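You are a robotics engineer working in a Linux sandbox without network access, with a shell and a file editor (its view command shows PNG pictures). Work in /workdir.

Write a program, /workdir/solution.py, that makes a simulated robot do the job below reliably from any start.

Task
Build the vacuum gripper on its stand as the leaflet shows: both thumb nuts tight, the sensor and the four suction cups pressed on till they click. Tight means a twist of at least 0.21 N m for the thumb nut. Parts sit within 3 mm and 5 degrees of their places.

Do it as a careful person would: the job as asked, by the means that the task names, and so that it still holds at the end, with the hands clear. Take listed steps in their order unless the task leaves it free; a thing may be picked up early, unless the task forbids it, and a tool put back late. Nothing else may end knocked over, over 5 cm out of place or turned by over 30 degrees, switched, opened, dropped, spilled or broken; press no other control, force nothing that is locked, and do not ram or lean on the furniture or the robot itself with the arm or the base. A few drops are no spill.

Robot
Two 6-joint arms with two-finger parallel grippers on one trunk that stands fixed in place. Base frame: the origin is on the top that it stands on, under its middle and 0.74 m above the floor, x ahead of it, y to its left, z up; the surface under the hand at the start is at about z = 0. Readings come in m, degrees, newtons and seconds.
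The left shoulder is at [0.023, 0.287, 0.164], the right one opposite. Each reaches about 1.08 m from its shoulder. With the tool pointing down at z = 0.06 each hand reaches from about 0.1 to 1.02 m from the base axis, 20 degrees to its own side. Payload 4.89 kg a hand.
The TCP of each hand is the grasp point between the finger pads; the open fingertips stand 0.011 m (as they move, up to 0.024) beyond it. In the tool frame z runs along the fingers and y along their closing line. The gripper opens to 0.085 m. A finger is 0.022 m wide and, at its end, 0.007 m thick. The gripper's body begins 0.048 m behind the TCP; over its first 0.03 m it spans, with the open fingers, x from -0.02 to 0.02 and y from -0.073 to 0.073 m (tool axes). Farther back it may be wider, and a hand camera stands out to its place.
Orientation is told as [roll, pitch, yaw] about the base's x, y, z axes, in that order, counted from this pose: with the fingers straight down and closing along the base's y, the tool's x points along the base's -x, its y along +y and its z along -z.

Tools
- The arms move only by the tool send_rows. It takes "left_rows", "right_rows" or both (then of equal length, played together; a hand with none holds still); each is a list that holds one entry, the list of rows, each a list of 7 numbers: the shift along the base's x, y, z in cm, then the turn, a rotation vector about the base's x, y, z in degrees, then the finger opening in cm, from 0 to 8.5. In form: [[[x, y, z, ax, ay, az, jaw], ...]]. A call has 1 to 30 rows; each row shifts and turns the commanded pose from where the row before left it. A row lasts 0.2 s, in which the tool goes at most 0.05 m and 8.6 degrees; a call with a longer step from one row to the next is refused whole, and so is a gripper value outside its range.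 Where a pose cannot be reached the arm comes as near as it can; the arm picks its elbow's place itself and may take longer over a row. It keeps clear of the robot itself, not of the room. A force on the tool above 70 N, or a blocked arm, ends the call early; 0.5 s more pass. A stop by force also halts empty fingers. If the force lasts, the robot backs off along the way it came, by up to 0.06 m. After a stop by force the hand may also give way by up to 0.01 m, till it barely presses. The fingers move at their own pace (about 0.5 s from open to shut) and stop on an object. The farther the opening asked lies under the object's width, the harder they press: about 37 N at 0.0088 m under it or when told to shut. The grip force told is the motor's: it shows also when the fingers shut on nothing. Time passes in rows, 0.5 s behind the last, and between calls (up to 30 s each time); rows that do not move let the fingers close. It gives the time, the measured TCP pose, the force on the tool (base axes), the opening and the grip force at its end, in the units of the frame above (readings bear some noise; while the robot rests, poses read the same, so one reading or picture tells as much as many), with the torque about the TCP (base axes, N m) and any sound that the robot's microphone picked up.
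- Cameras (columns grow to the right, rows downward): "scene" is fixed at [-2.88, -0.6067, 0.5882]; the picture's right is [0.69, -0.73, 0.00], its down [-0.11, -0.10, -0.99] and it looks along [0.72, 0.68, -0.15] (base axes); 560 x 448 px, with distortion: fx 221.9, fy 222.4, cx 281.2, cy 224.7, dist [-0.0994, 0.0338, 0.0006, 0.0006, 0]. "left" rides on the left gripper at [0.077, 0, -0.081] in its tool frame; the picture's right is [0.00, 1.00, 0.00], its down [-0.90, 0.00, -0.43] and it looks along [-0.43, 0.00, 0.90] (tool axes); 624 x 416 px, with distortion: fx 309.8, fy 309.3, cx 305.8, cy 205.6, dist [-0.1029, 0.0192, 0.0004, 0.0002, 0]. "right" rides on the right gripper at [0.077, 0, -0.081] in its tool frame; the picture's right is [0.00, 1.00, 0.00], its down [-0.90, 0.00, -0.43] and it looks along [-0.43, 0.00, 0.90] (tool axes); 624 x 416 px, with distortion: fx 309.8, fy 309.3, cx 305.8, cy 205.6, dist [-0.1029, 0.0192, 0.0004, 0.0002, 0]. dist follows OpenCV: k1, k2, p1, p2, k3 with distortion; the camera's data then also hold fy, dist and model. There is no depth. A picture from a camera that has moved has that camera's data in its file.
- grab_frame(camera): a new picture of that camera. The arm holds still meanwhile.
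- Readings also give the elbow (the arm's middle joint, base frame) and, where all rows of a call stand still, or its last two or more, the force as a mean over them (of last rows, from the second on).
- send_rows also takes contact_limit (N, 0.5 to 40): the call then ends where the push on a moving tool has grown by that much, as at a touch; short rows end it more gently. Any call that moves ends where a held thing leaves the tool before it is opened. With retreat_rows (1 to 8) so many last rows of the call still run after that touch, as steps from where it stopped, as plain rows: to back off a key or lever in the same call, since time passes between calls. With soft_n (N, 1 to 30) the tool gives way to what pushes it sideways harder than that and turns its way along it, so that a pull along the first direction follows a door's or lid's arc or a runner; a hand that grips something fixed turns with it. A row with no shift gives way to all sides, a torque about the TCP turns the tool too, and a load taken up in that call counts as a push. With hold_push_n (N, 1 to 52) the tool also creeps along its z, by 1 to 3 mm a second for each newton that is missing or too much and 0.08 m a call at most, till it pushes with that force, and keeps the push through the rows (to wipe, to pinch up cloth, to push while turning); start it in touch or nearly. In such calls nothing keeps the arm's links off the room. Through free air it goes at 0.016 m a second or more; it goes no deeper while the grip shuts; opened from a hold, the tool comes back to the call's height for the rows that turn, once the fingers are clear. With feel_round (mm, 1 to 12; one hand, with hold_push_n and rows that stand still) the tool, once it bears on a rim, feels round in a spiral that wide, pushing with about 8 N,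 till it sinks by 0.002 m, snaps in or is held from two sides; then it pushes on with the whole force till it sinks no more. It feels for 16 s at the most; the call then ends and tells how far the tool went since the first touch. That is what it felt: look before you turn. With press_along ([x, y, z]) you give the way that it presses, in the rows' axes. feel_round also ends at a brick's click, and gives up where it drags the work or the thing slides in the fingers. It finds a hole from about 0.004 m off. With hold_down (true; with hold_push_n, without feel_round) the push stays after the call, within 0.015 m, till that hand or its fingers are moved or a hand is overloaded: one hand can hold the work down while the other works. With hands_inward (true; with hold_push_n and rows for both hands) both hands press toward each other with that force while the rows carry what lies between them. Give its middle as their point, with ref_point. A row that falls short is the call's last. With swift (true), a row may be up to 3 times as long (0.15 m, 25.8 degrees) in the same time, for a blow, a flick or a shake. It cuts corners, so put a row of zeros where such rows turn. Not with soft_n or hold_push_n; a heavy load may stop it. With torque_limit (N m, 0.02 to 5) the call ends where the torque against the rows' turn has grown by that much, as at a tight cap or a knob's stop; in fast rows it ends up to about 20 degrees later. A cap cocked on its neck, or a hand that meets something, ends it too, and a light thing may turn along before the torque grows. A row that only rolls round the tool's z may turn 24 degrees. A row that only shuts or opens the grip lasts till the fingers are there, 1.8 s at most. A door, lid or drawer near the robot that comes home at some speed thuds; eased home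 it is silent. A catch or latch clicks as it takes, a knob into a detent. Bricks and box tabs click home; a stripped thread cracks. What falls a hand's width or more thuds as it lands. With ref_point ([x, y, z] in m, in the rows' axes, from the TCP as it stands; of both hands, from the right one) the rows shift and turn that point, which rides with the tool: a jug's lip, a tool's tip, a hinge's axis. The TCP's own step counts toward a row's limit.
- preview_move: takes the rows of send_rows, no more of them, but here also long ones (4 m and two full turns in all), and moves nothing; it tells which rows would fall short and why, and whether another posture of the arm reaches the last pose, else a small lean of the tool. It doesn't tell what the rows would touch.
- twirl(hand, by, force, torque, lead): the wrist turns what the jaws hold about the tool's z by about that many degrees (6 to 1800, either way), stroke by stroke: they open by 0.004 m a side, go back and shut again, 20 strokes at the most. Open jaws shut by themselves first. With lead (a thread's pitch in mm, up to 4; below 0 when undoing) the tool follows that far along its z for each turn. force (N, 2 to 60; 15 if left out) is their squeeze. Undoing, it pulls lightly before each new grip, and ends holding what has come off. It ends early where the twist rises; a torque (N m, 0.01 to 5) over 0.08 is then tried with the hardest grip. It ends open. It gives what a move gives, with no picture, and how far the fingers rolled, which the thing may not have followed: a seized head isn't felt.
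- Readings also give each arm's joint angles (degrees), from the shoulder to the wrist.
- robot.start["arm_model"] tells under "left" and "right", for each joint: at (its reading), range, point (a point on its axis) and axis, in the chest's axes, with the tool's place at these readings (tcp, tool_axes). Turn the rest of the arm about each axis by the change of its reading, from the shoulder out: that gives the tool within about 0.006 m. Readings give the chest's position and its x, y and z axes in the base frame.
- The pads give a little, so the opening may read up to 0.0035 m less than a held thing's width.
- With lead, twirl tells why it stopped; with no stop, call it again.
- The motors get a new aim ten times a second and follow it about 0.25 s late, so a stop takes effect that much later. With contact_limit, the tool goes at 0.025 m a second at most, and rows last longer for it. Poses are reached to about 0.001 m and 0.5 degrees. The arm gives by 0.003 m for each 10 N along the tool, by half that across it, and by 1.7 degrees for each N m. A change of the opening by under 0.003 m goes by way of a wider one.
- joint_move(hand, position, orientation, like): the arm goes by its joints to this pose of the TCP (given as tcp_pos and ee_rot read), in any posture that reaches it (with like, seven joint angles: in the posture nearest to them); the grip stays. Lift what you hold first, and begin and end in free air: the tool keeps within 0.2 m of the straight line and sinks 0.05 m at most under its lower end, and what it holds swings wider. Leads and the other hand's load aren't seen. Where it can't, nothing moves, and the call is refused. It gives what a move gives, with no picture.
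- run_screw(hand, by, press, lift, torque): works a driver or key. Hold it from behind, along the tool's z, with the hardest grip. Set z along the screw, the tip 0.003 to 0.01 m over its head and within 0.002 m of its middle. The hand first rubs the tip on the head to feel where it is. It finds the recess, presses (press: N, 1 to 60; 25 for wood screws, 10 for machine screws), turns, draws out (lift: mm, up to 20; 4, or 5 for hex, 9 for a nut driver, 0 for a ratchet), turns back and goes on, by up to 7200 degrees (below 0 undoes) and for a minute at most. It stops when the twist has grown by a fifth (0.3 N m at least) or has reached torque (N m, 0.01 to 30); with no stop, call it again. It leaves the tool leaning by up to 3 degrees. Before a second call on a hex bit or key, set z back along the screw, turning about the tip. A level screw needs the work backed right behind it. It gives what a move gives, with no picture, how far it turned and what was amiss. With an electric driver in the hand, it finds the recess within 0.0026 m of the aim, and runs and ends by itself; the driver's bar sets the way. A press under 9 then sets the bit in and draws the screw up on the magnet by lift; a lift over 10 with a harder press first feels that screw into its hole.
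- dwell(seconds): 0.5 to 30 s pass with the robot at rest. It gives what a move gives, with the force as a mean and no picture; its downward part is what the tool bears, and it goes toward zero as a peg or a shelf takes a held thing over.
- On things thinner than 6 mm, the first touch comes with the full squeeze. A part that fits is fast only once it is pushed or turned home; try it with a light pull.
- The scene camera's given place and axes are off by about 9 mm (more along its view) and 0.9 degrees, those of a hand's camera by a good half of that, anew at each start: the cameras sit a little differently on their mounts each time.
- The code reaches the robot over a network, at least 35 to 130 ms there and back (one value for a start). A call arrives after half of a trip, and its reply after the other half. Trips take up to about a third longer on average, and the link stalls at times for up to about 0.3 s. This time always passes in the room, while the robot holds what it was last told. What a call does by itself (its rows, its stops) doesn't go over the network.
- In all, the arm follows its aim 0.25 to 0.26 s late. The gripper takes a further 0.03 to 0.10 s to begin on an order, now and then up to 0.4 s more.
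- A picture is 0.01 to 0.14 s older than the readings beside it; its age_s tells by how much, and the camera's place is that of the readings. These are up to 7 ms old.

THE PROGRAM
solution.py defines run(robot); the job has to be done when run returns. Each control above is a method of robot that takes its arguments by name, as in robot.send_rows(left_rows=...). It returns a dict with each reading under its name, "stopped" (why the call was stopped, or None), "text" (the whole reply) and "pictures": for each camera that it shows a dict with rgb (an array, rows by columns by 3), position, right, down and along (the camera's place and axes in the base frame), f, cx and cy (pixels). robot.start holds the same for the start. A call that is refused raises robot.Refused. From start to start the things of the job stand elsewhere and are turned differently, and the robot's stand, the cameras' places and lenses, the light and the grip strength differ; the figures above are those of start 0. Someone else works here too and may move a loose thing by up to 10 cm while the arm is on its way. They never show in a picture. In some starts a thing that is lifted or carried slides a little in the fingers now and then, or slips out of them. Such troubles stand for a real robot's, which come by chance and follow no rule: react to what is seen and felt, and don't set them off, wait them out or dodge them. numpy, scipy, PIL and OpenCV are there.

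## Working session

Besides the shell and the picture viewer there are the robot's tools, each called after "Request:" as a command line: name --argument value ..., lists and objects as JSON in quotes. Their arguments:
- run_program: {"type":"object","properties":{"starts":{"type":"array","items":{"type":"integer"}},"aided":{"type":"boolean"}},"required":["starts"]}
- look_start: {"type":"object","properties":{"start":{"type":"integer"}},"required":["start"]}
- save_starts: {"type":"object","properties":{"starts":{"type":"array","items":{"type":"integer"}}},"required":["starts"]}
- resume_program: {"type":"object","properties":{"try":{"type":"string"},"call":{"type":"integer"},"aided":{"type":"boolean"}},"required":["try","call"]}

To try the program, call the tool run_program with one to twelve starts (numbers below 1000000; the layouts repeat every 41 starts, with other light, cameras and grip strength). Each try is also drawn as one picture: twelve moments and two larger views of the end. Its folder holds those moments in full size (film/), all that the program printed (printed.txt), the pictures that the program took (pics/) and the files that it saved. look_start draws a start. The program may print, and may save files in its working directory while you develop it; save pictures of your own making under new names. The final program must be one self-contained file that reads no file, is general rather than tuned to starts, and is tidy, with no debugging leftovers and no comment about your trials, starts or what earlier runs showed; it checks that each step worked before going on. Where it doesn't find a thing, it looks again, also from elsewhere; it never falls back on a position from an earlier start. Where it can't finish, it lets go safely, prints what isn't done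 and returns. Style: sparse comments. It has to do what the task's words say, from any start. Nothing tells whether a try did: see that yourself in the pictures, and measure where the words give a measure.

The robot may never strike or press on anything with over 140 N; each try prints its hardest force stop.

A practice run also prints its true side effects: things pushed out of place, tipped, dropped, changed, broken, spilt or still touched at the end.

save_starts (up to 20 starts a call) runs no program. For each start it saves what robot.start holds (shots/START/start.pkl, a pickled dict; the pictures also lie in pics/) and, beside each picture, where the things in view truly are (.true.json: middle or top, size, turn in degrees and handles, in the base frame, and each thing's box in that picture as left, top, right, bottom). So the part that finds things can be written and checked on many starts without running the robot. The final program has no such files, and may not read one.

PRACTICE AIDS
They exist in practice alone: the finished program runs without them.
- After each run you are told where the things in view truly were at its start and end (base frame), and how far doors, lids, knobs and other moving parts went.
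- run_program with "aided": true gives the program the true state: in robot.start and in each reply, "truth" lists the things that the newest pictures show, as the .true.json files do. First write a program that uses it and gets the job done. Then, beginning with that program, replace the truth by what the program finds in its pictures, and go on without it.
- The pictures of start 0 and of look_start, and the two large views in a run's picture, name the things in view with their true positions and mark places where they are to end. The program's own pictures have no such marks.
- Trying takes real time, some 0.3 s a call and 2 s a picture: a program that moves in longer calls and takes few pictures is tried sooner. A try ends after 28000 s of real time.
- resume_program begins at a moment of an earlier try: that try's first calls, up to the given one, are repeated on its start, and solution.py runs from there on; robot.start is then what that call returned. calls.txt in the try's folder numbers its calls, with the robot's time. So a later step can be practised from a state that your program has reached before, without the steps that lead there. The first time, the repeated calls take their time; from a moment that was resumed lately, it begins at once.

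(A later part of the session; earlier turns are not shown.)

```bash
cd /workdir; cp bak/sol_049.py solution.py; for s in 54 56 57 60 68 72; do echo == $s; grep "TT\|last turn\|TROUBLE\|CRASH" runs/050_start$s/log.txt | cut -c1-520; done
```

```text
== 54
[114] TT after twirl [-175.0] grip 28.0 m [-0.01, 0.2, -0.08]
[115] last turn stopped in row 7 (right hand): the torque grew by the amount asked; the commanded pose is now the measured one [0.0, -0.06, -0.13]
[117] TT after last turn [-175.0]
[140] TT curve -0.3 zero 0.01 0.0/-0.06/-175.0 -0.1/0.19 -0.3/0.14/-176.0 -0.7/0.29 -0.8/0.21/-176.0 -1.3/0.36 -1.5/0.21/-176.0 -1.8/0.4 -2.0/0.22/-176.0 -2.4/0.36 -2.6/0.28/-176.0 -3.0/0.32 -3.1/0.21/-177.0 -3.5/0.38 -4.0/0.28/-177.0 -4.2/0.16 -4.6/0.25/-177.0
[142] TT then [-177.0]
[174] TT curve 0.7 zero 0.0 0.0/-0.1/-177.0 0.3/-0.35 0.8/-0.27/-177.0 1.5/-0.32 2.2/-0.35/-176.0 2.8/-0.27 3.9/-0.31/-175.0 4.4/-0.33 4.9/-0.28/-174.0 5.7/-0.35 6.4/-0.26/-173.0 7.3/-0.2 7.9/-0.25/-171.0 8.6/-0.27 9.5/-0.25/-170.0 10.2/-0.25 10.9/-0.22/-169.0 11.7/-0.24 12.5/-0.16/-167.0 13.2/-0.17 14.0/-0.14/-166.0 14.3/-0.16 15.2/-0.2/-164.0 16.1/-0.17 16.5/-0.15/-163.0
[176] TT then [-162.0]
[211] TT after twirl [174.0] grip 28.1 m [-0.02, -0.19, 0.05]
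[212] last turn stopped in row 13 (right hand): the torque grew by the amount asked; the commanded pose is now the measured one [-0.09, -0.23, 0.01]
[214] TT after last turn [172.0]
[235] TT curve -0.3 zero -0.01 0.0/0.0/172.0 0.1/-0.04 -0.1/0.21/172.0 -0.2/0.11 -0.7/0.25/172.0 -1.0/0.35 -1.3/0.19/172.0 -1.5/0.29 -1.9/0.29/172.0 -2.0/0.26 -2.4/0.25/171.0 -2.6/0.29 -3.0/0.43/171.0 -3.5/0.39 -3.7/0.18/171.0 -3.8/0.17 -4.2/0.24/170.0
[237] TT then [170.0]
[269] TT curve 0.7 zero -0.01 0.0/0.03/170.0 0.1/-0.16 0.7/-0.36/171.0 1.4/-0.27 2.2/-0.33/172.0 2.9/-0.28 3.5/-0.23/173.0 4.4/-0.34 5.1/-0.21/174.0 5.8/-0.25 6.6/-0.18/176.0 7.3/-0.23 8.0/-0.21/177.0 8.8/-0.2 9.6/-0.21/178.0 9.9/-0.19 10.8/-0.07/180.0 11.6/-0.18 12.5/-0.04/-179.0 13.0/-0.06 14.0/-0.13/-177.0 14.4/-0.15 15.3/-0.13/-176.0 15.9/-0.16 16.8/-0.14/-174.0
[271] TT then [-174.0]
== 56
[133] TT after twirl [-95.0] grip 42.3 m [-0.05, -0.23, 0.05]
[134] last turn stopped in row 4 (right hand): the torque grew by the amount asked; the commanded pose is now the measured one [0.03, 0.24, -0.18]
[136] TT after last turn [-100.0]
[158] TT curve -0.3 zero -0.01 0.0/0.02/-100.0 0.0/0.39 -0.2/0.13/-100.0 -0.4/0.23 -0.8/0.4/-100.0 -1.1/0.28 -1.2/0.17/-101.0 -1.5/0.31 -1.9/0.35/-101.0 -2.2/0.16 -2.4/0.25/-101.0 -2.8/0.35 -3.1/0.24/-101.0 -3.3/0.09 -3.5/0.18/-101.0 -3.9/0.31 -4.1/0.22/-102.0
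[160] TT then [-102.0]
[190] TT curve 0.7 zero 0.0 0.0/0.13/-102.0 0.2/-0.15 0.8/-0.19/-102.0 1.6/-0.18 2.3/-0.16/-101.0 3.1/-0.16 3.9/-0.16/-101.0 5.0/-0.04 5.5/-0.09/-101.0 6.0/-0.03 6.5/-0.08/-101.0 7.4/-0.2 7.8/-0.1/-101.0 8.7/-0.18 9.3/-0.31/-101.0 10.0/-0.31 11.0/0.0/-100.0 11.2/-0.25 11.8/-0.29/-99.0 12.7/-0.18 13.4/-0.27/-98.0 14.1/-0.15 14.8/-0.13/-97.0 15.4/-0.19 16.2/-0.23/-95.0
[192] TT then [-95.0]
[223] TT after twirl [-93.0] grip 42.7 m [0.04, 0.03, 0.02]
[224] last turn stopped in row 3 (right hand): the torque grew by the amount asked; the commanded pose is now the measured one [0.05, 0.3, -0.16]
[226] TT after last turn [-97.0]
[248] TT curve -0.3 zero 0.04 0.0/0.01/-97.0 -0.1/0.2 -0.2/0.18/-98.0 -0.5/0.33 -0.7/0.28/-98.0 -1.1/0.38 -1.3/0.28/-98.0 -1.7/0.36 -1.9/0.25/-99.0 -2.3/0.37 -2.5/0.27/-99.0 -2.9/0.32 -3.1/0.28/-99.0 -3.5/0.32 -3.7/0.29/-100.0 -4.1/0.35 -4.2/0.25/-100.0
[250] TT then [-100.0]
[283] TT curve 0.7 zero 0.03 0.0/0.06/-100.0 0.3/-0.04 1.1/-0.14/-100.0 1.8/-0.14 2.7/-0.13/-100.0 3.0/-0.18 4.3/-0.08/-100.0 4.9/-0.03 5.3/-0.15/-100.0 5.9/-0.09 6.6/-0.16/-99.0 7.2/-0.17 7.9/-0.3/-99.0 8.6/-0.35 9.2/-0.29/-98.0 10.0/-0.29 10.6/-0.25/-97.0 11.4/-0.2 12.1/-0.26/-96.0 12.8/-0.19 13.5/-0.19/-95.0 14.3/-0.17 15.0/-0.28/-94.0 15.8/-0.16 16.5/-0.21/-92.0
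[285] TT then [-91.0]
== 57
[119] TT after twirl [-12.0] grip 30.6 m [0.08, 0.12, 0.06]
[120] last turn None [0.03, 0.05, 0.32]
[122] TT after last turn [-12.0]
[148] TT curve -0.3 zero 0.01 0.0/0.15/-12.0 -0.1/0.2 -0.2/0.26/-12.0 -0.6/0.41 -0.9/0.22/-13.0 -1.0/0.16 -1.4/0.33/-13.0 -1.6/0.23 -2.0/0.3/-13.0 -2.3/0.3 -2.7/0.47/-13.0 -2.9/0.23 -3.3/0.36/-14.0 -3.6/0.08 -4.0/0.35/-14.0 -4.2/0.13 -4.6/0.32/-14.0
[150] TT then [-14.0]
[183] TT curve 0.7 zero 0.01 0.0/-0.1/-14.0 0.2/-0.2 1.1/-0.12/-14.0 1.3/-0.29 2.0/-0.36/-13.0 2.6/-0.29 3.2/-0.27/-13.0 3.9/-0.45 4.6/-0.42/-12.0 5.3/-0.45 6.0/-0.3/-11.0 6.8/-0.45 7.5/-0.43/-10.0 8.1/-0.22 8.9/-0.33/-9.0 9.6/-0.19 10.4/-0.2/-7.0 11.1/-0.29 11.8/-0.25/-6.0 12.6/-0.16 13.3/-0.13/-5.0 14.1/-0.15 14.8/-0.15/-3.0 15.6/-0.21 16.4/-0.08/-2.0
[185] TT then [-1.0]
[200] TROUBLE the nut slipped out of the fingers
[245] TT after twirl [94.0] grip 30.7 m [0.01, 0.09, 0.05]
[246] last turn stopped in row 7 (left hand): the torque grew by the amount asked; the commanded pose is now the measured one [0.06, 0.2, -0.12]
[248] TT after last turn [94.0]
[273] TT curve -0.3 zero -0.01 0.0/0.08/94.0 -0.1/0.2 -0.3/0.26/94.0 -0.7/0.41 -0.9/0.26/94.0 -1.4/0.39 -1.6/0.24/93.0 -1.7/0.21 -2.1/0.34/93.0 -2.3/0.27 -2.7/0.39/93.0 -3.0/0.39 -3.2/0.24/93.0 -3.6/0.39 -3.8/0.3/92.0 -4.1/0.45 -4.4/0.31/92.0
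[275] TT then [92.0]
[305] TT curve 0.7 zero 0.02 0.0/0.0/92.0 0.1/-0.24 0.7/-0.35/92.0 1.3/-0.44 2.1/-0.46/93.0 2.8/-0.37 3.7/-0.39/93.0 4.2/-0.44 4.8/-0.44/94.0 5.8/-0.44 6.3/-0.37/95.0 7.0/-0.4 7.7/-0.35/96.0 8.4/-0.27 9.2/-0.28/97.0 9.9/-0.24 10.6/-0.24/99.0 11.4/-0.21 12.1/-0.26/100.0 12.8/-0.12 13.6/-0.24/101.0 14.3/-0.24 15.0/-0.1/103.0 15.8/-0.13 16.6/-0.2/104.0
[307] TT then [105.0]
== 60
[112] TT after twirl [-131.0] grip 24.0 m [0.04, 0.05, 0.0]
[113] last turn None [-0.04, -0.03, 0.32]
[115] TT after last turn [-132.0]
[137] TT curve -0.3 zero 0.04 0.0/0.08/-132.0 0.0/0.26 -0.1/0.25/-132.0 -0.5/0.36 -0.8/0.24/-132.0 -1.4/0.3 -1.5/0.25/-133.0 -1.7/0.27 -2.3/0.15/-133.0 -2.4/0.17 -2.5/0.22/-133.0 -3.0/0.32 -3.1/0.21/-133.0 -3.6/0.32 -3.8/0.23/-133.0 -4.3/0.27 -4.4/0.22/-134.0
[139] TT then [-134.0]
[169] TT curve 0.7 zero 0.0 0.0/0.03/-134.0 0.2/-0.16 1.0/-0.22/-133.0 1.6/-0.24 2.2/-0.28/-133.0 3.0/-0.31 3.6/-0.34/-132.0 4.3/-0.33 5.1/-0.31/-131.0 5.7/-0.22 6.6/-0.26/-130.0 7.3/-0.32 8.0/-0.27/-129.0 8.7/-0.21 9.4/-0.2/-127.0 10.2/-0.22 10.9/-0.19/-126.0 11.8/-0.24 12.2/-0.2/-125.0 13.1/-0.19 13.6/-0.23/-123.0 14.6/-0.18 15.1/-0.13/-122.0 15.7/-0.17 16.7/-0.15/-120.0
[171] TT then [-120.0]
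[201] TT after twirl [-129.0] grip 23.2 m [0.03, 0.09, 0.0]
[202] last turn None [0.05, 0.05, 0.27]
[204] TT after last turn [-130.0]
[230] TT curve -0.3 zero 0.01 0.0/0.07/-130.0 -0.1/0.22 -0.2/0.25/-130.0 -0.8/0.26 -0.9/0.18/-130.0 -1.1/0.29 -1.6/0.26/-130.0 -1.8/0.18 -1.9/0.23/-131.0 -2.5/0.25 -2.6/0.18/-131.0 -2.8/0.24 -3.6/0.13/-131.0 -3.8/0.23 -3.9/0.11/-131.0 -4.1/0.13 -4.3/0.12/-131.0
[232] TT then [-131.0]
[266] TT curve 0.7 zero -0.04 0.0/0.16/-131.0 0.6/-0.04 1.3/-0.01/-131.0 2.0/-0.14 2.4/-0.15/-131.0 3.2/-0.19 3.9/-0.22/-131.0 4.6/-0.25 5.2/-0.26/-131.0 5.8/-0.27 6.4/-0.32/-130.0 7.0/-0.31 7.7/-0.35/-129.0 8.5/-0.37 9.2/-0.3/-128.0 9.8/-0.26 10.7/-0.35/-127.0 11.5/-0.25 12.1/-0.26/-126.0 12.9/-0.23 13.6/-0.14/-124.0 14.4/-0.17 15.1/-0.15/-123.0 15.9/-0.13 16.3/-0.18/-122.0
[268] TT then [-121.0]
== 68
[106] TT after twirl [-149.0] grip 28.8 m [-0.01, -0.02, 0.06]
[107] last turn stopped in row 9 (right hand): the torque grew by the amount asked; the commanded pose is now the measured one [0.15, 0.26, -0.06]
[109] TT after last turn [-149.0]
[130] TT curve -0.3 zero -0.01 0.0/0.13/-149.0 0.0/0.14 -0.1/0.23/-149.0 -0.4/0.12 -0.5/0.15/-149.0 -1.0/0.28 -1.3/0.34/-150.0 -1.6/0.15 -1.8/0.2/-150.0 -1.9/0.12 -2.4/0.37/-150.0 -2.8/0.43 -3.1/0.12/-151.0 -3.2/0.14 -3.6/0.41/-151.0 -3.8/0.22 -4.2/0.34/-151.0
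[132] TT then [-151.0]
[166] TT curve 0.7 zero 0.01 0.0/-0.14/-151.0 0.4/-0.22 1.0/-0.41/-151.0 1.7/-0.23 2.4/-0.35/-150.0 3.1/-0.32 3.8/-0.19/-148.0 4.4/-0.34 5.3/-0.31/-147.0 6.0/-0.19 6.7/-0.22/-146.0 7.4/-0.24 8.1/-0.17/-144.0 8.8/-0.09 9.5/-0.19/-143.0 10.3/-0.16 11.1/-0.06/-141.0 11.9/-0.19 12.7/-0.17/-140.0 13.0/-0.19 13.9/-0.14/-139.0 14.7/-0.19 15.5/-0.16/-137.0 15.9/-0.04 16.9/-0.09/-136.0
[168] TT then [-135.0]
[204] TT after twirl [-179.0] grip 29.0 m [-0.05, 0.11, -0.01]
[205] last turn stopped in row 11 (left hand): the torque grew by the amount asked; the commanded pose is now the measured one [0.04, 0.17, -0.1]
[207] TT after last turn [177.0]
[228] TT curve -0.3 zero 0.0 0.0/0.1/177.0 0.0/0.08 -0.1/0.24/177.0 -0.2/0.23 -0.4/0.2/177.0 -0.9/0.32 -1.1/0.27/177.0 -1.3/0.24 -1.7/0.42/176.0 -2.0/0.31 -2.3/0.31/176.0 -2.6/0.18 -2.7/0.25/175.0 -3.2/0.4 -3.4/0.24/175.0 -3.8/0.34 -4.0/0.24/175.0
[230] TT then [174.0]
[259] TT curve 0.7 zero 0.0 0.0/-0.14/174.0 0.1/-0.27 0.7/-0.33/175.0 1.4/-0.19 2.1/-0.28/176.0 3.0/-0.34 3.6/-0.34/178.0 4.3/-0.29 5.1/-0.21/179.0 5.8/-0.26 6.5/-0.1/-180.0 7.2/-0.25 8.0/-0.12/-178.0 8.8/-0.23 9.6/-0.16/-177.0 10.0/-0.17 11.0/-0.08/-175.0 11.4/-0.2 12.3/-0.19/-174.0 13.3/-0.03 13.7/-0.14/-172.0 14.6/-0.18 15.1/-0.15/-171.0 15.8/-0.13 16.7/-0.16/-169.0
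[261] TT then [-169.0]
== 72
[114] TT after twirl [53.0] grip 28.9 m [0.03, 0.18, -0.02]
[115] last turn stopped in row 15 (right hand): the torque grew by the amount asked; the commanded pose is now the measured one [-0.16, -0.14, 0.06]
[117] TT after last turn [48.0]
[139] TT curve -0.3 zero 0.0 0.0/0.19/48.0 0.0/0.17 -0.1/0.28/48.0 -0.5/0.34 -0.6/0.3/48.0 -1.0/0.38 -1.2/0.3/48.0 -1.6/0.39 -1.9/0.41/47.0 -2.3/0.33 -2.5/0.32/47.0 -2.9/0.3 -3.1/0.22/47.0 -3.5/0.31 -3.7/0.19/47.0 -3.9/0.18 -4.3/0.26/47.0
[141] TT then [46.0]
[170] TT curve 0.7 zero 0.03 0.0/0.06/46.0 0.2/-0.31 0.9/-0.19/47.0 1.5/-0.25 2.2/-0.44/47.0 2.8/-0.39 3.4/-0.44/48.0 4.2/-0.27 4.9/-0.26/49.0 5.7/-0.35 6.5/-0.4/50.0 7.2/-0.21 8.0/-0.29/51.0 8.7/-0.25 9.4/-0.25/53.0 10.0/-0.25 10.7/-0.22/54.0 11.4/-0.2 12.1/-0.23/55.0 13.0/-0.09 13.6/-0.22/57.0 14.4/-0.13 15.2/-0.13/58.0 16.0/-0.13 16.3/-0.19/59.0
[172] TT then [60.0]
[206] TT after twirl [112.0] grip 29.0 m [-0.03, -0.09, -0.02]
[207] last turn stopped in row 15 (right hand): the torque grew by the amount asked; the commanded pose is now the measured one [-0.12, -0.17, 0.0]
[209] TT after last turn [110.0]
[235] TT curve -0.3 zero 0.01 0.0/0.01/110.0 -0.0/0.2 -0.2/0.14/110.0 -0.6/0.35 -0.8/0.27/109.0 -0.9/0.22 -1.2/0.3/109.0 -1.5/0.36 -1.8/0.26/109.0 -2.3/0.44 -2.5/0.21/108.0 -2.8/0.43 -3.0/0.18/108.0 -3.3/0.45 -3.6/0.41/108.0 -3.9/0.29 -4.2/0.46/107.0
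[237] TT then [107.0]
[269] TT curve 0.7 zero 0.0 0.0/-0.15/107.0 0.2/-0.16 0.6/-0.29/107.0 1.6/-0.44 2.2/-0.24/108.0 2.8/-0.28 3.8/-0.37/110.0 4.4/-0.34 5.0/-0.33/111.0 5.8/-0.35 6.4/-0.21/112.0 7.2/-0.22 7.9/-0.27/113.0 8.5/-0.19 9.5/-0.24/115.0 10.2/-0.23 11.0/-0.17/116.0 11.7/-0.25 12.4/-0.21/118.0 13.3/-0.18 13.5/-0.18/119.0 14.3/-0.19 15.1/-0.14/120.0 15.9/-0.12 16.8/-0.18/122.0
[271] TT then [123.0]
```

```bash
cd /workdir; python3 dev/final.py; cmp solution.py bak/sol_049.py && echo same; cp bak/sol_049.py bak/sol_final2.py; df -h . | tail -1
```

```text
unused ['run']
long [] lines 1817
same
/dev/vda        252G  2.3G   79G   3% /
```

Request:
run_program --starts '[80,81,82,83,84,85,86,87,88,89,90,91]'

```text
start 80: the program ran to its end; ended at 822 s after 326 calls; force stops 0; side effects: none; picture: runs/051_start80/film.png
truly, at the start (base frame, m): gripper frame middle [0.288, 0.329, 0.017], turned -73.0 degrees; thumb nut middle [0.552, -0.289, 0.01], turned -76.0 degrees; suction cup middle [0.395, -0.144, 0.021], turned -58.0 degrees; suction cup middle [0.249, -0.517, 0.021], turned -143.0 degrees; leaflet middle [0.631, 0.136, 0.133], turned -94.0 degrees; parts bin middle [0.675, -0.46, 0.038], turned -92.0 degrees; parts bin middle [0.675, -0.6, 0.038], turned -87.0 degrees; sensor rest middle [0.4, -0.26, 0.007], turned -90.0 degrees
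truly, at the end (base frame, m): gripper frame middle [0.294, -0.001, 0.063], turned -90.0 degrees; thumb nut middle [0.295, 0.05, 0.071], turned 106.0 degrees; thumb nut middle [0.295, -0.05, 0.071], turned -15.0 degrees; carton sensor middle [0.294, -0.001, 0.081], turned -95.0 degrees; suction cup middle [0.346, -0.106, 0.089], turned -78.0 degrees; suction cup middle [0.243, 0.105, 0.089], turned 125.0 degrees; suction cup middle [0.347, 0.104, 0.089], turned -29.0 degrees; suction cup middle [0.242, -0.105, 0.089], turned -107.0 degrees; leaflet middle [0.631, 0.136, 0.133], turned -94.0 degrees; sensor rest middle [0.4, -0.26, 0.007], turned -90.0 degrees
The vacuum gripper is built.

start 81: the program ran to its end; ended at 1050 s after 473 calls; force stops 0; side effects: none; picture: runs/051_start81/film.png
truly, at the start (base frame, m): gripper frame middle [0.254, 0.311, 0.017], turned -126.0 degrees; suction cup middle [0.385, 0.068, 0.021], turned 11.0 degrees; parts bin middle [0.625, -0.41, 0.038], turned -92.0 degrees; leaflet middle [0.577, 0.12, 0.133], turned -98.0 degrees
truly, at the end (base frame, m): gripper frame middle [0.245, 0.051, 0.063], turned -90.0 degrees; thumb nut middle [0.245, 0.0, 0.071], turned 123.0 degrees; thumb nut middle [0.245, 0.1, 0.071], turned 51.0 degrees; carton sensor middle [0.245, 0.051, 0.081], turned 140.0 degrees; suction cup middle [0.193, -0.054, 0.089], turned -20.0 degrees; suction cup middle [0.297, 0.155, 0.089], turned -65.0 degrees; suction cup middle [0.297, -0.055, 0.089], turned -1.0 degrees; suction cup middle [0.193, 0.156, 0.089], turned -129.0 degrees; leaflet middle [0.577, 0.12, 0.133], turned -98.0 degrees; sensor rest middle [0.35, -0.21, 0.007], turned -90.0 degrees
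Trying again: the nut slipped out of the fingers.
Trying again: the nut slipped out of the fingers.
Trying again: the cup slipped out of the fingers.
The vacuum gripper is built.

start 82: the program ran to its end; ended at 889 s after 354 calls; force stops 0; side effects: none; picture: runs/051_start82/film.png
truly, at the start (base frame, m): gripper frame middle [0.353, 0.29, 0.017], turned 106.0 degrees; thumb nut middle [0.266, -0.309, 0.01], turned 3.0 degrees; carton sensor middle [0.447, -0.182, 0.019], turned 107.0 degrees; suction cup middle [0.442, -0.288, 0.021], turned -164.0 degrees; suction cup middle [0.339, 0.027, 0.021], turned -96.0 degrees; suction cup middle [0.417, 0.077, 0.021], turned -119.0 degrees; leaflet middle [0.59, 0.177, 0.133], turned -90.0 degrees; parts bin middle [0.625, -0.31, 0.038], turned -92.0 degrees; parts bin middle [0.625, -0.45, 0.038], turned -87.0 degrees; sensor rest middle [0.35, -0.11, 0.007], turned -90.0 degrees
truly, at the end (base frame, m): gripper frame middle [0.246, 0.151, 0.063], turned 90.0 degrees; thumb nut middle [0.245, 0.2, 0.071], turned -152.0 degrees; thumb nut middle [0.245, 0.1, 0.071], turned -52.0 degrees; carton sensor middle [0.246, 0.151, 0.081], turned 160.0 degrees; suction cup middle [0.298, 0.046, 0.089], turned -98.0 degrees; suction cup middle [0.194, 0.256, 0.089], turned -47.0 degrees; suction cup middle [0.298, 0.256, 0.089], turned -79.0 degrees; suction cup middle [0.194, 0.046, 0.089], turned -52.0 degrees; leaflet middle [0.59, 0.177, 0.133], turned -90.0 degrees; sensor rest middle [0.35, -0.11, 0.007], turned -90.0 degrees
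Trying again: the frame slipped out of the fingers.
The vacuum gripper is built.

start 83: the program ran to its end; ended at 1127 s after 516 calls; force stops 0; side effects: none; picture: runs/051_start83/film.png
truly, at the start (base frame, m): gripper frame middle [0.338, 0.276, 0.017], turned 87.0 degrees; suction cup middle [0.424, -0.163, 0.021], turned -82.0 degrees; leaflet middle [0.63, 0.125, 0.133], turned -83.0 degrees; parts bin middle [0.675, -0.46, 0.038], turned -92.0 degrees; sensor rest middle [0.4, -0.26, 0.007], turned -90.0 degrees; parts bin middle [0.675, -0.6, 0.038], turned -87.0 degrees
truly, at the end (base frame, m): gripper frame middle [0.294, -0.001, 0.063], turned 90.0 degrees; thumb nut middle [0.295, -0.05, 0.071], turned -162.0 degrees; thumb nut middle [0.295, 0.05, 0.071], turned 171.0 degrees; carton sensor middle [0.294, -0.001, 0.081], turned 134.0 degrees; suction cup middle [0.242, 0.104, 0.089], turned 148.0 degrees; suction cup middle [0.242, -0.106, 0.089], turned -60.0 degrees; suction cup middle [0.346, 0.104, 0.089], turned -144.0 degrees; suction cup middle [0.346, -0.106, 0.089], turned -82.0 degrees; leaflet middle [0.63, 0.125, 0.133], turned -83.0 degrees; sensor rest middle [0.4, -0.26, 0.007], turned -90.0 degrees
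Trying again: the fingers did not close on the nut.
Trying again: the nut slipped out of the fingers.
Trying again: the nut slipped out of the fingers.
Trying again: the nut slipped out of the fingers.
Trying again: the nut slipped out of the fingers.
The vacuum gripper is built.

start 84: the program ran to its end; ended at 813 s after 302 calls; force stops 0; side effects: none; picture: runs/051_start84/film.png
truly, at the start (base frame, m): gripper frame middle [0.287, 0.45, 0.017], turned 51.0 degrees; thumb nut middle [0.194, 0.022, 0.01], turned 136.0 degrees; thumb nut middle [0.38, -0.253, 0.01], turned -38.0 degrees; carton sensor middle [0.455, -0.044, 0.019], turned -1.0 degrees; suction cup middle [0.276, -0.079, 0.021], turned -109.0 degrees; suction cup middle [0.481, -0.104, 0.021], turned -68.0 degrees; suction cup middle [0.441, 0.105, 0.021], turned -23.0 degrees; suction cup middle [0.173, -0.285, 0.021], turned -48.0 degrees; leaflet middle [0.591, 0.17, 0.133], turned -89.0 degrees; sensor rest middle [0.4, -0.16, 0.007], turned -90.0 degrees; parts bin middle [0.675, -0.36, 0.038], turned -92.0 degrees
truly, at the end (base frame, m): gripper frame middle [0.294, 0.101, 0.063], turned -90.0 degrees; thumb nut middle [0.295, 0.05, 0.071], turned 84.0 degrees; thumb nut middle [0.295, 0.15, 0.071], turned 21.0 degrees; carton sensor middle [0.294, 0.101, 0.081], turned 74.0 degrees; suction cup middle [0.346, 0.206, 0.089], turned -130.0 degrees; suction cup middle [0.242, -0.004, 0.089], turned -37.0 degrees; suction cup middle [0.346, -0.004, 0.089], turned -53.0 degrees; suction cup middle [0.242, 0.206, 0.089], turned 28.0 degrees; leaflet middle [0.591, 0.17, 0.133], turned -89.0 degrees; sensor rest middle [0.4, -0.16, 0.007], turned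 -90.0 degrees
The vacuum gripper is built.

start 85: the program ran to its end; ended at 909 s after 385 calls; force stops 0; side effects: none; picture: runs/051_start85/film.png
truly, at the start (base frame, m): gripper frame middle [0.279, 0.289, 0.017], turned 8.0 degrees; thumb nut middle [0.37, -0.023, 0.01], turned -106.0 degrees; carton sensor middle [0.353, -0.144, 0.019], turned 149.0 degrees; suction cup middle [0.347, -0.41, 0.021], turned 138.0 degrees; leaflet middle [0.553, 0.113, 0.133], turned -90.0 degrees; parts bin middle [0.625, -0.6, 0.038], turned -87.0 degrees; parts bin middle [0.625, -0.46, 0.038], turned -92.0 degrees; sensor rest middle [0.35, -0.26, 0.007], turned -90.0 degrees
truly, at the end (base frame, m): gripper frame middle [0.245, 0.001, 0.063], turned 90.0 degrees; thumb nut middle [0.245, -0.05, 0.071], turned -72.0 degrees; thumb nut middle [0.245, 0.05, 0.071], turned 56.0 degrees; carton sensor middle [0.245, 0.001, 0.081], turned -151.0 degrees; suction cup middle [0.297, -0.104, 0.089], turned -71.0 degrees; suction cup middle [0.297, 0.106, 0.089], turned 172.0 degrees; suction cup middle [0.193, -0.105, 0.089], turned -62.0 degrees; suction cup middle [0.193, 0.105, 0.089], turned -33.0 degrees; leaflet middle [0.553, 0.113, 0.133], turned -90.0 degrees; sensor rest middle [0.35, -0.26, 0.007], turned -90.0 degrees
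Trying again: the cup does not lie as it did.
Trying again: the cup does not lie as it did.
The vacuum gripper is built.

start 86: the program ran to its end; ended at 842 s after 336 calls; force stops 0; side effects: none; picture: runs/051_start86/film.png
truly, at the start (base frame, m): gripper frame middle [0.282, 0.282, 0.017], turned 12.0 degrees; thumb nut middle [0.447, -0.334, 0.01], turned -51.0 degrees; thumb nut middle [0.238, -0.359, 0.01], turned -173.0 degrees; carton sensor middle [0.222, -0.461, 0.019], turned 113.0 degrees; suction cup middle [0.351, -0.11, 0.021], turned -124.0 degrees; suction cup middle [0.168, -0.296, 0.021], turned 156.0 degrees; suction cup middle [0.374, 0.128, 0.021], turned 143.0 degrees; suction cup middle [0.426, -0.004, 0.021], turned 160.0 degrees; leaflet middle [0.61, -0.071, 0.133], turned -81.0 degrees; sensor rest middle [0.4, -0.26, 0.007], turned -90.0 degrees
truly, at the end (base frame, m): gripper frame middle [0.294, 0.001, 0.063], turned 90.0 degrees; thumb nut middle [0.295, -0.05, 0.071], turned 14.0 degrees; thumb nut middle [0.295, 0.05, 0.071], turned 116.0 degrees; carton sensor middle [0.294, 0.001, 0.081], turned 143.0 degrees; suction cup middle [0.346, 0.106, 0.089], turned -11.0 degrees; suction cup middle [0.242, 0.105, 0.089], turned -158.0 degrees; suction cup middle [0.346, -0.104, 0.089], turned 85.0 degrees; suction cup middle [0.242, -0.105, 0.089], turned 116.0 degrees; leaflet middle [0.61, -0.071, 0.133], turned -81.0 degrees; sensor rest middle [0.4, -0.26, 0.007], turned -90.0 degrees
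The vacuum gripper is built.

start 87: the program ran to its end; ended at 754 s after 283 calls; force stops 0; side effects: none; picture: runs/051_start87/film.png
truly, at the start (base frame, m): gripper frame middle [0.275, 0.302, 0.017], turned -12.0 degrees; thumb nut middle [0.198, -0.097, 0.01], turned -105.0 degrees; thumb nut middle [0.36, -0.115, 0.01], turned 109.0 degrees; carton sensor middle [0.363, -0.423, 0.019], turned 78.0 degrees; suction cup middle [0.243, -0.194, 0.021], turned 134.0 degrees; suction cup middle [0.251, -0.331, 0.021], turned -94.0 degrees; suction cup middle [0.15, 0.061, 0.021], turned 38.0 degrees; suction cup middle [0.411, 0.116, 0.021], turned -163.0 degrees; leaflet middle [0.644, 0.001, 0.133], turned -86.0 degrees; sensor rest middle [0.4, -0.21, 0.007], turned -90.0 degrees; parts bin middle [0.675, -0.41, 0.038], turned -92.0 degrees
truly, at the end (base frame, m): gripper frame middle [0.295, 0.051, 0.063], turned -90.0 degrees; thumb nut middle [0.295, 0.0, 0.071], turned -85.0 degrees; thumb nut middle [0.295, 0.1, 0.071], turned 83.0 degrees; carton sensor middle [0.295, 0.051, 0.081], turned 168.0 degrees; suction cup middle [0.346, 0.156, 0.089], turned 150.0 degrees; suction cup middle [0.242, 0.156, 0.089], turned -64.0 degrees; suction cup middle [0.243, -0.054, 0.089], turned 7.0 degrees; suction cup middle [0.347, -0.054, 0.089], turned -178.0 degrees; sensor rest middle [0.4, -0.21, 0.007], turned -90.0 degrees; leaflet middle [0.644, 0.001, 0.133], turned -86.0 degrees
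The vacuum gripper is built.

start 88: the program ran to its end; ended at 840 s after 340 calls; force stops 0; side effects: none; picture: runs/051_start88/film.png
truly, at the start (base frame, m): gripper frame middle [0.241, 0.237, 0.017], turned -15.0 degrees; suction cup middle [0.376, -0.334, 0.021], turned 172.0 degrees; suction cup middle [0.15, 0.013, 0.021], turned -178.0 degrees; suction cup middle [0.478, -0.144, 0.021], turned -58.0 degrees; suction cup middle [0.4, -0.137, 0.021], turned -4.0 degrees; leaflet middle [0.662, 0.131, 0.133], turned -90.0 degrees; parts bin middle [0.675, -0.46, 0.038], turned -92.0 degrees; parts bin middle [0.675, -0.6, 0.038], turned -87.0 degrees; sensor rest middle [0.4, -0.26, 0.007], turned -90.0 degrees
truly, at the end (base frame, m): gripper frame middle [0.295, -0.001, 0.063], turned 90.0 degrees; thumb nut middle [0.295, 0.05, 0.071], turned -86.0 degrees; thumb nut middle [0.295, -0.05, 0.071], turned -66.0 degrees; carton sensor middle [0.295, -0.001, 0.081], turned -88.0 degrees; suction cup middle [0.244, 0.104, 0.089], turned -172.0 degrees; suction cup middle [0.243, -0.106, 0.089], turned 77.0 degrees; suction cup middle [0.348, 0.104, 0.089], turned -30.0 degrees; suction cup middle [0.347, -0.106, 0.089], turned -8.0 degrees; sensor rest middle [0.4, -0.26, 0.007], turned -90.0 degrees; leaflet middle [0.662, 0.131, 0.133], turned -90.0 degrees
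Trying again: the sensor does not lie as it did.
The vacuum gripper is built.

start 89: the program ran to its end; ended at 831 s after 325 calls; force stops 0; side effects: none; picture: runs/051_start89/film.png
truly, at the start (base frame, m): gripper frame middle [0.272, 0.155, 0.017], turned 120.0 degrees; thumb nut middle [0.244, -0.283, 0.01], turned -167.0 degrees; thumb nut middle [0.193, -0.209, 0.01], turned 103.0 degrees; carton sensor middle [0.37, -0.107, 0.019], turned 87.0 degrees; suction cup middle [0.145, -0.059, 0.021], turned 65.0 degrees; suction cup middle [0.36, -0.595, 0.021], turned 95.0 degrees; suction cup middle [0.477, -0.253, 0.021], turned -73.0 degrees; suction cup middle [0.312, -0.368, 0.021], turned 102.0 degrees; leaflet middle [0.538, 0.02, 0.133], turned -86.0 degrees; sensor rest middle [0.4, -0.36, 0.007], turned -90.0 degrees; parts bin middle [0.675, -0.56, 0.038], turned -92.0 degrees
truly, at the end (base frame, m): gripper frame middle [0.294, -0.1, 0.063], turned 90.0 degrees; thumb nut middle [0.295, -0.05, 0.071], turned 138.0 degrees; thumb nut middle [0.295, -0.15, 0.071], turned 40.0 degrees; carton sensor middle [0.294, -0.1, 0.081], turned -169.0 degrees; suction cup middle [0.243, 0.006, 0.089], turned 94.0 degrees; suction cup middle [0.347, 0.005, 0.089], turned -159.0 degrees; suction cup middle [0.346, -0.205, 0.089], turned 17.0 degrees; suction cup middle [0.242, -0.204, 0.089], turned 131.0 degrees; leaflet middle [0.538, 0.02, 0.133], turned -86.0 degrees; sensor rest middle [0.4, -0.36, 0.007], turned -90.0 degrees
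The vacuum gripper is built.

start 90: the program ran to its end; ended at 792 s after 324 calls; force stops 0; side effects: none; picture: runs/051_start90/film.png
truly, at the start (base frame, m): gripper frame middle [0.226, 0.186, 0.017], turned -28.0 degrees; thumb nut middle [0.437, -0.104, 0.01], turned 177.0 degrees; suction cup middle [0.147, -0.127, 0.021], turned 20.0 degrees; suction cup middle [0.416, -0.202, 0.021], turned 127.0 degrees; suction cup middle [0.309, -0.439, 0.021], turned 132.0 degrees; leaflet middle [0.666, -0.056, 0.133], turned -92.0 degrees; parts bin middle [0.675, -0.56, 0.038], turned -92.0 degrees; parts bin middle [0.675, -0.7, 0.038], turned -87.0 degrees; sensor rest middle [0.4, -0.36, 0.007], turned -90.0 degrees
truly, at the end (base frame, m): gripper frame middle [0.294, -0.099, 0.063], turned -90.0 degrees; thumb nut middle [0.295, -0.15, 0.071], turned 35.0 degrees; thumb nut middle [0.295, -0.05, 0.071], turned -151.0 degrees; carton sensor middle [0.294, -0.099, 0.081], turned -34.0 degrees; suction cup middle [0.242, 0.006, 0.089], turned 50.0 degrees; suction cup middle [0.346, 0.006, 0.089], turned 157.0 degrees; suction cup middle [0.346, -0.204, 0.089], turned 178.0 degrees; suction cup middle [0.242, -0.204, 0.089], turned 120.0 degrees; leaflet middle [0.666, -0.056, 0.133], turned -92.0 degrees; sensor rest middle [0.4, -0.36, 0.007], turned -90.0 degrees
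Trying again: the frame does not lie as it did.
The vacuum gripper is built.

start 91: the program ran to its end; ended at 1121 s after 496 calls; force stops 0; side effects: none; picture: runs/051_start91/film.png
truly, at the start (base frame, m): gripper frame middle [0.394, 0.414, 0.017], turned -18.0 degrees; thumb nut middle [0.344, -0.261, 0.01], turned 173.0 degrees; carton sensor middle [0.465, -0.047, 0.019], turned 163.0 degrees; suction cup middle [0.454, 0.203, 0.021], turned 155.0 degrees; suction cup middle [0.481, 0.1, 0.021], turned -138.0 degrees; suction cup middle [0.345, -0.018, 0.021], turned 116.0 degrees; leaflet middle [0.656, 0.153, 0.133], turned -88.0 degrees; sensor rest middle [0.4, -0.11, 0.007], turned -90.0 degrees
truly, at the end (base frame, m): gripper frame middle [0.295, 0.15, 0.063], turned -90.0 degrees; thumb nut middle [0.295, 0.2, 0.071], turned -151.0 degrees; thumb nut middle [0.295, 0.1, 0.071], turned -125.0 degrees; carton sensor middle [0.295, 0.15, 0.081], turned -167.0 degrees; suction cup middle [0.348, 0.045, 0.089], turned 140.0 degrees; suction cup middle [0.347, 0.255, 0.089], turned -47.0 degrees; suction cup middle [0.244, 0.045, 0.089], turned 162.0 degrees; suction cup middle [0.243, 0.255, 0.089], turned -121.0 degrees; sensor rest middle [0.4, -0.11, 0.007], turned -90.0 degrees; leaflet middle [0.656, 0.153, 0.133], turned -88.0 degrees
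Trying again: the frame does not lie as it did.
Trying again: the nut slipped out of the fingers.
Trying again: the nut does not lie as it did.
Trying again: the nut does not lie as it did.
Trying again: the nut slipped out of the fingers.
Trying again: the cup has shifted in the fingers.
The vacuum gripper is built.
```

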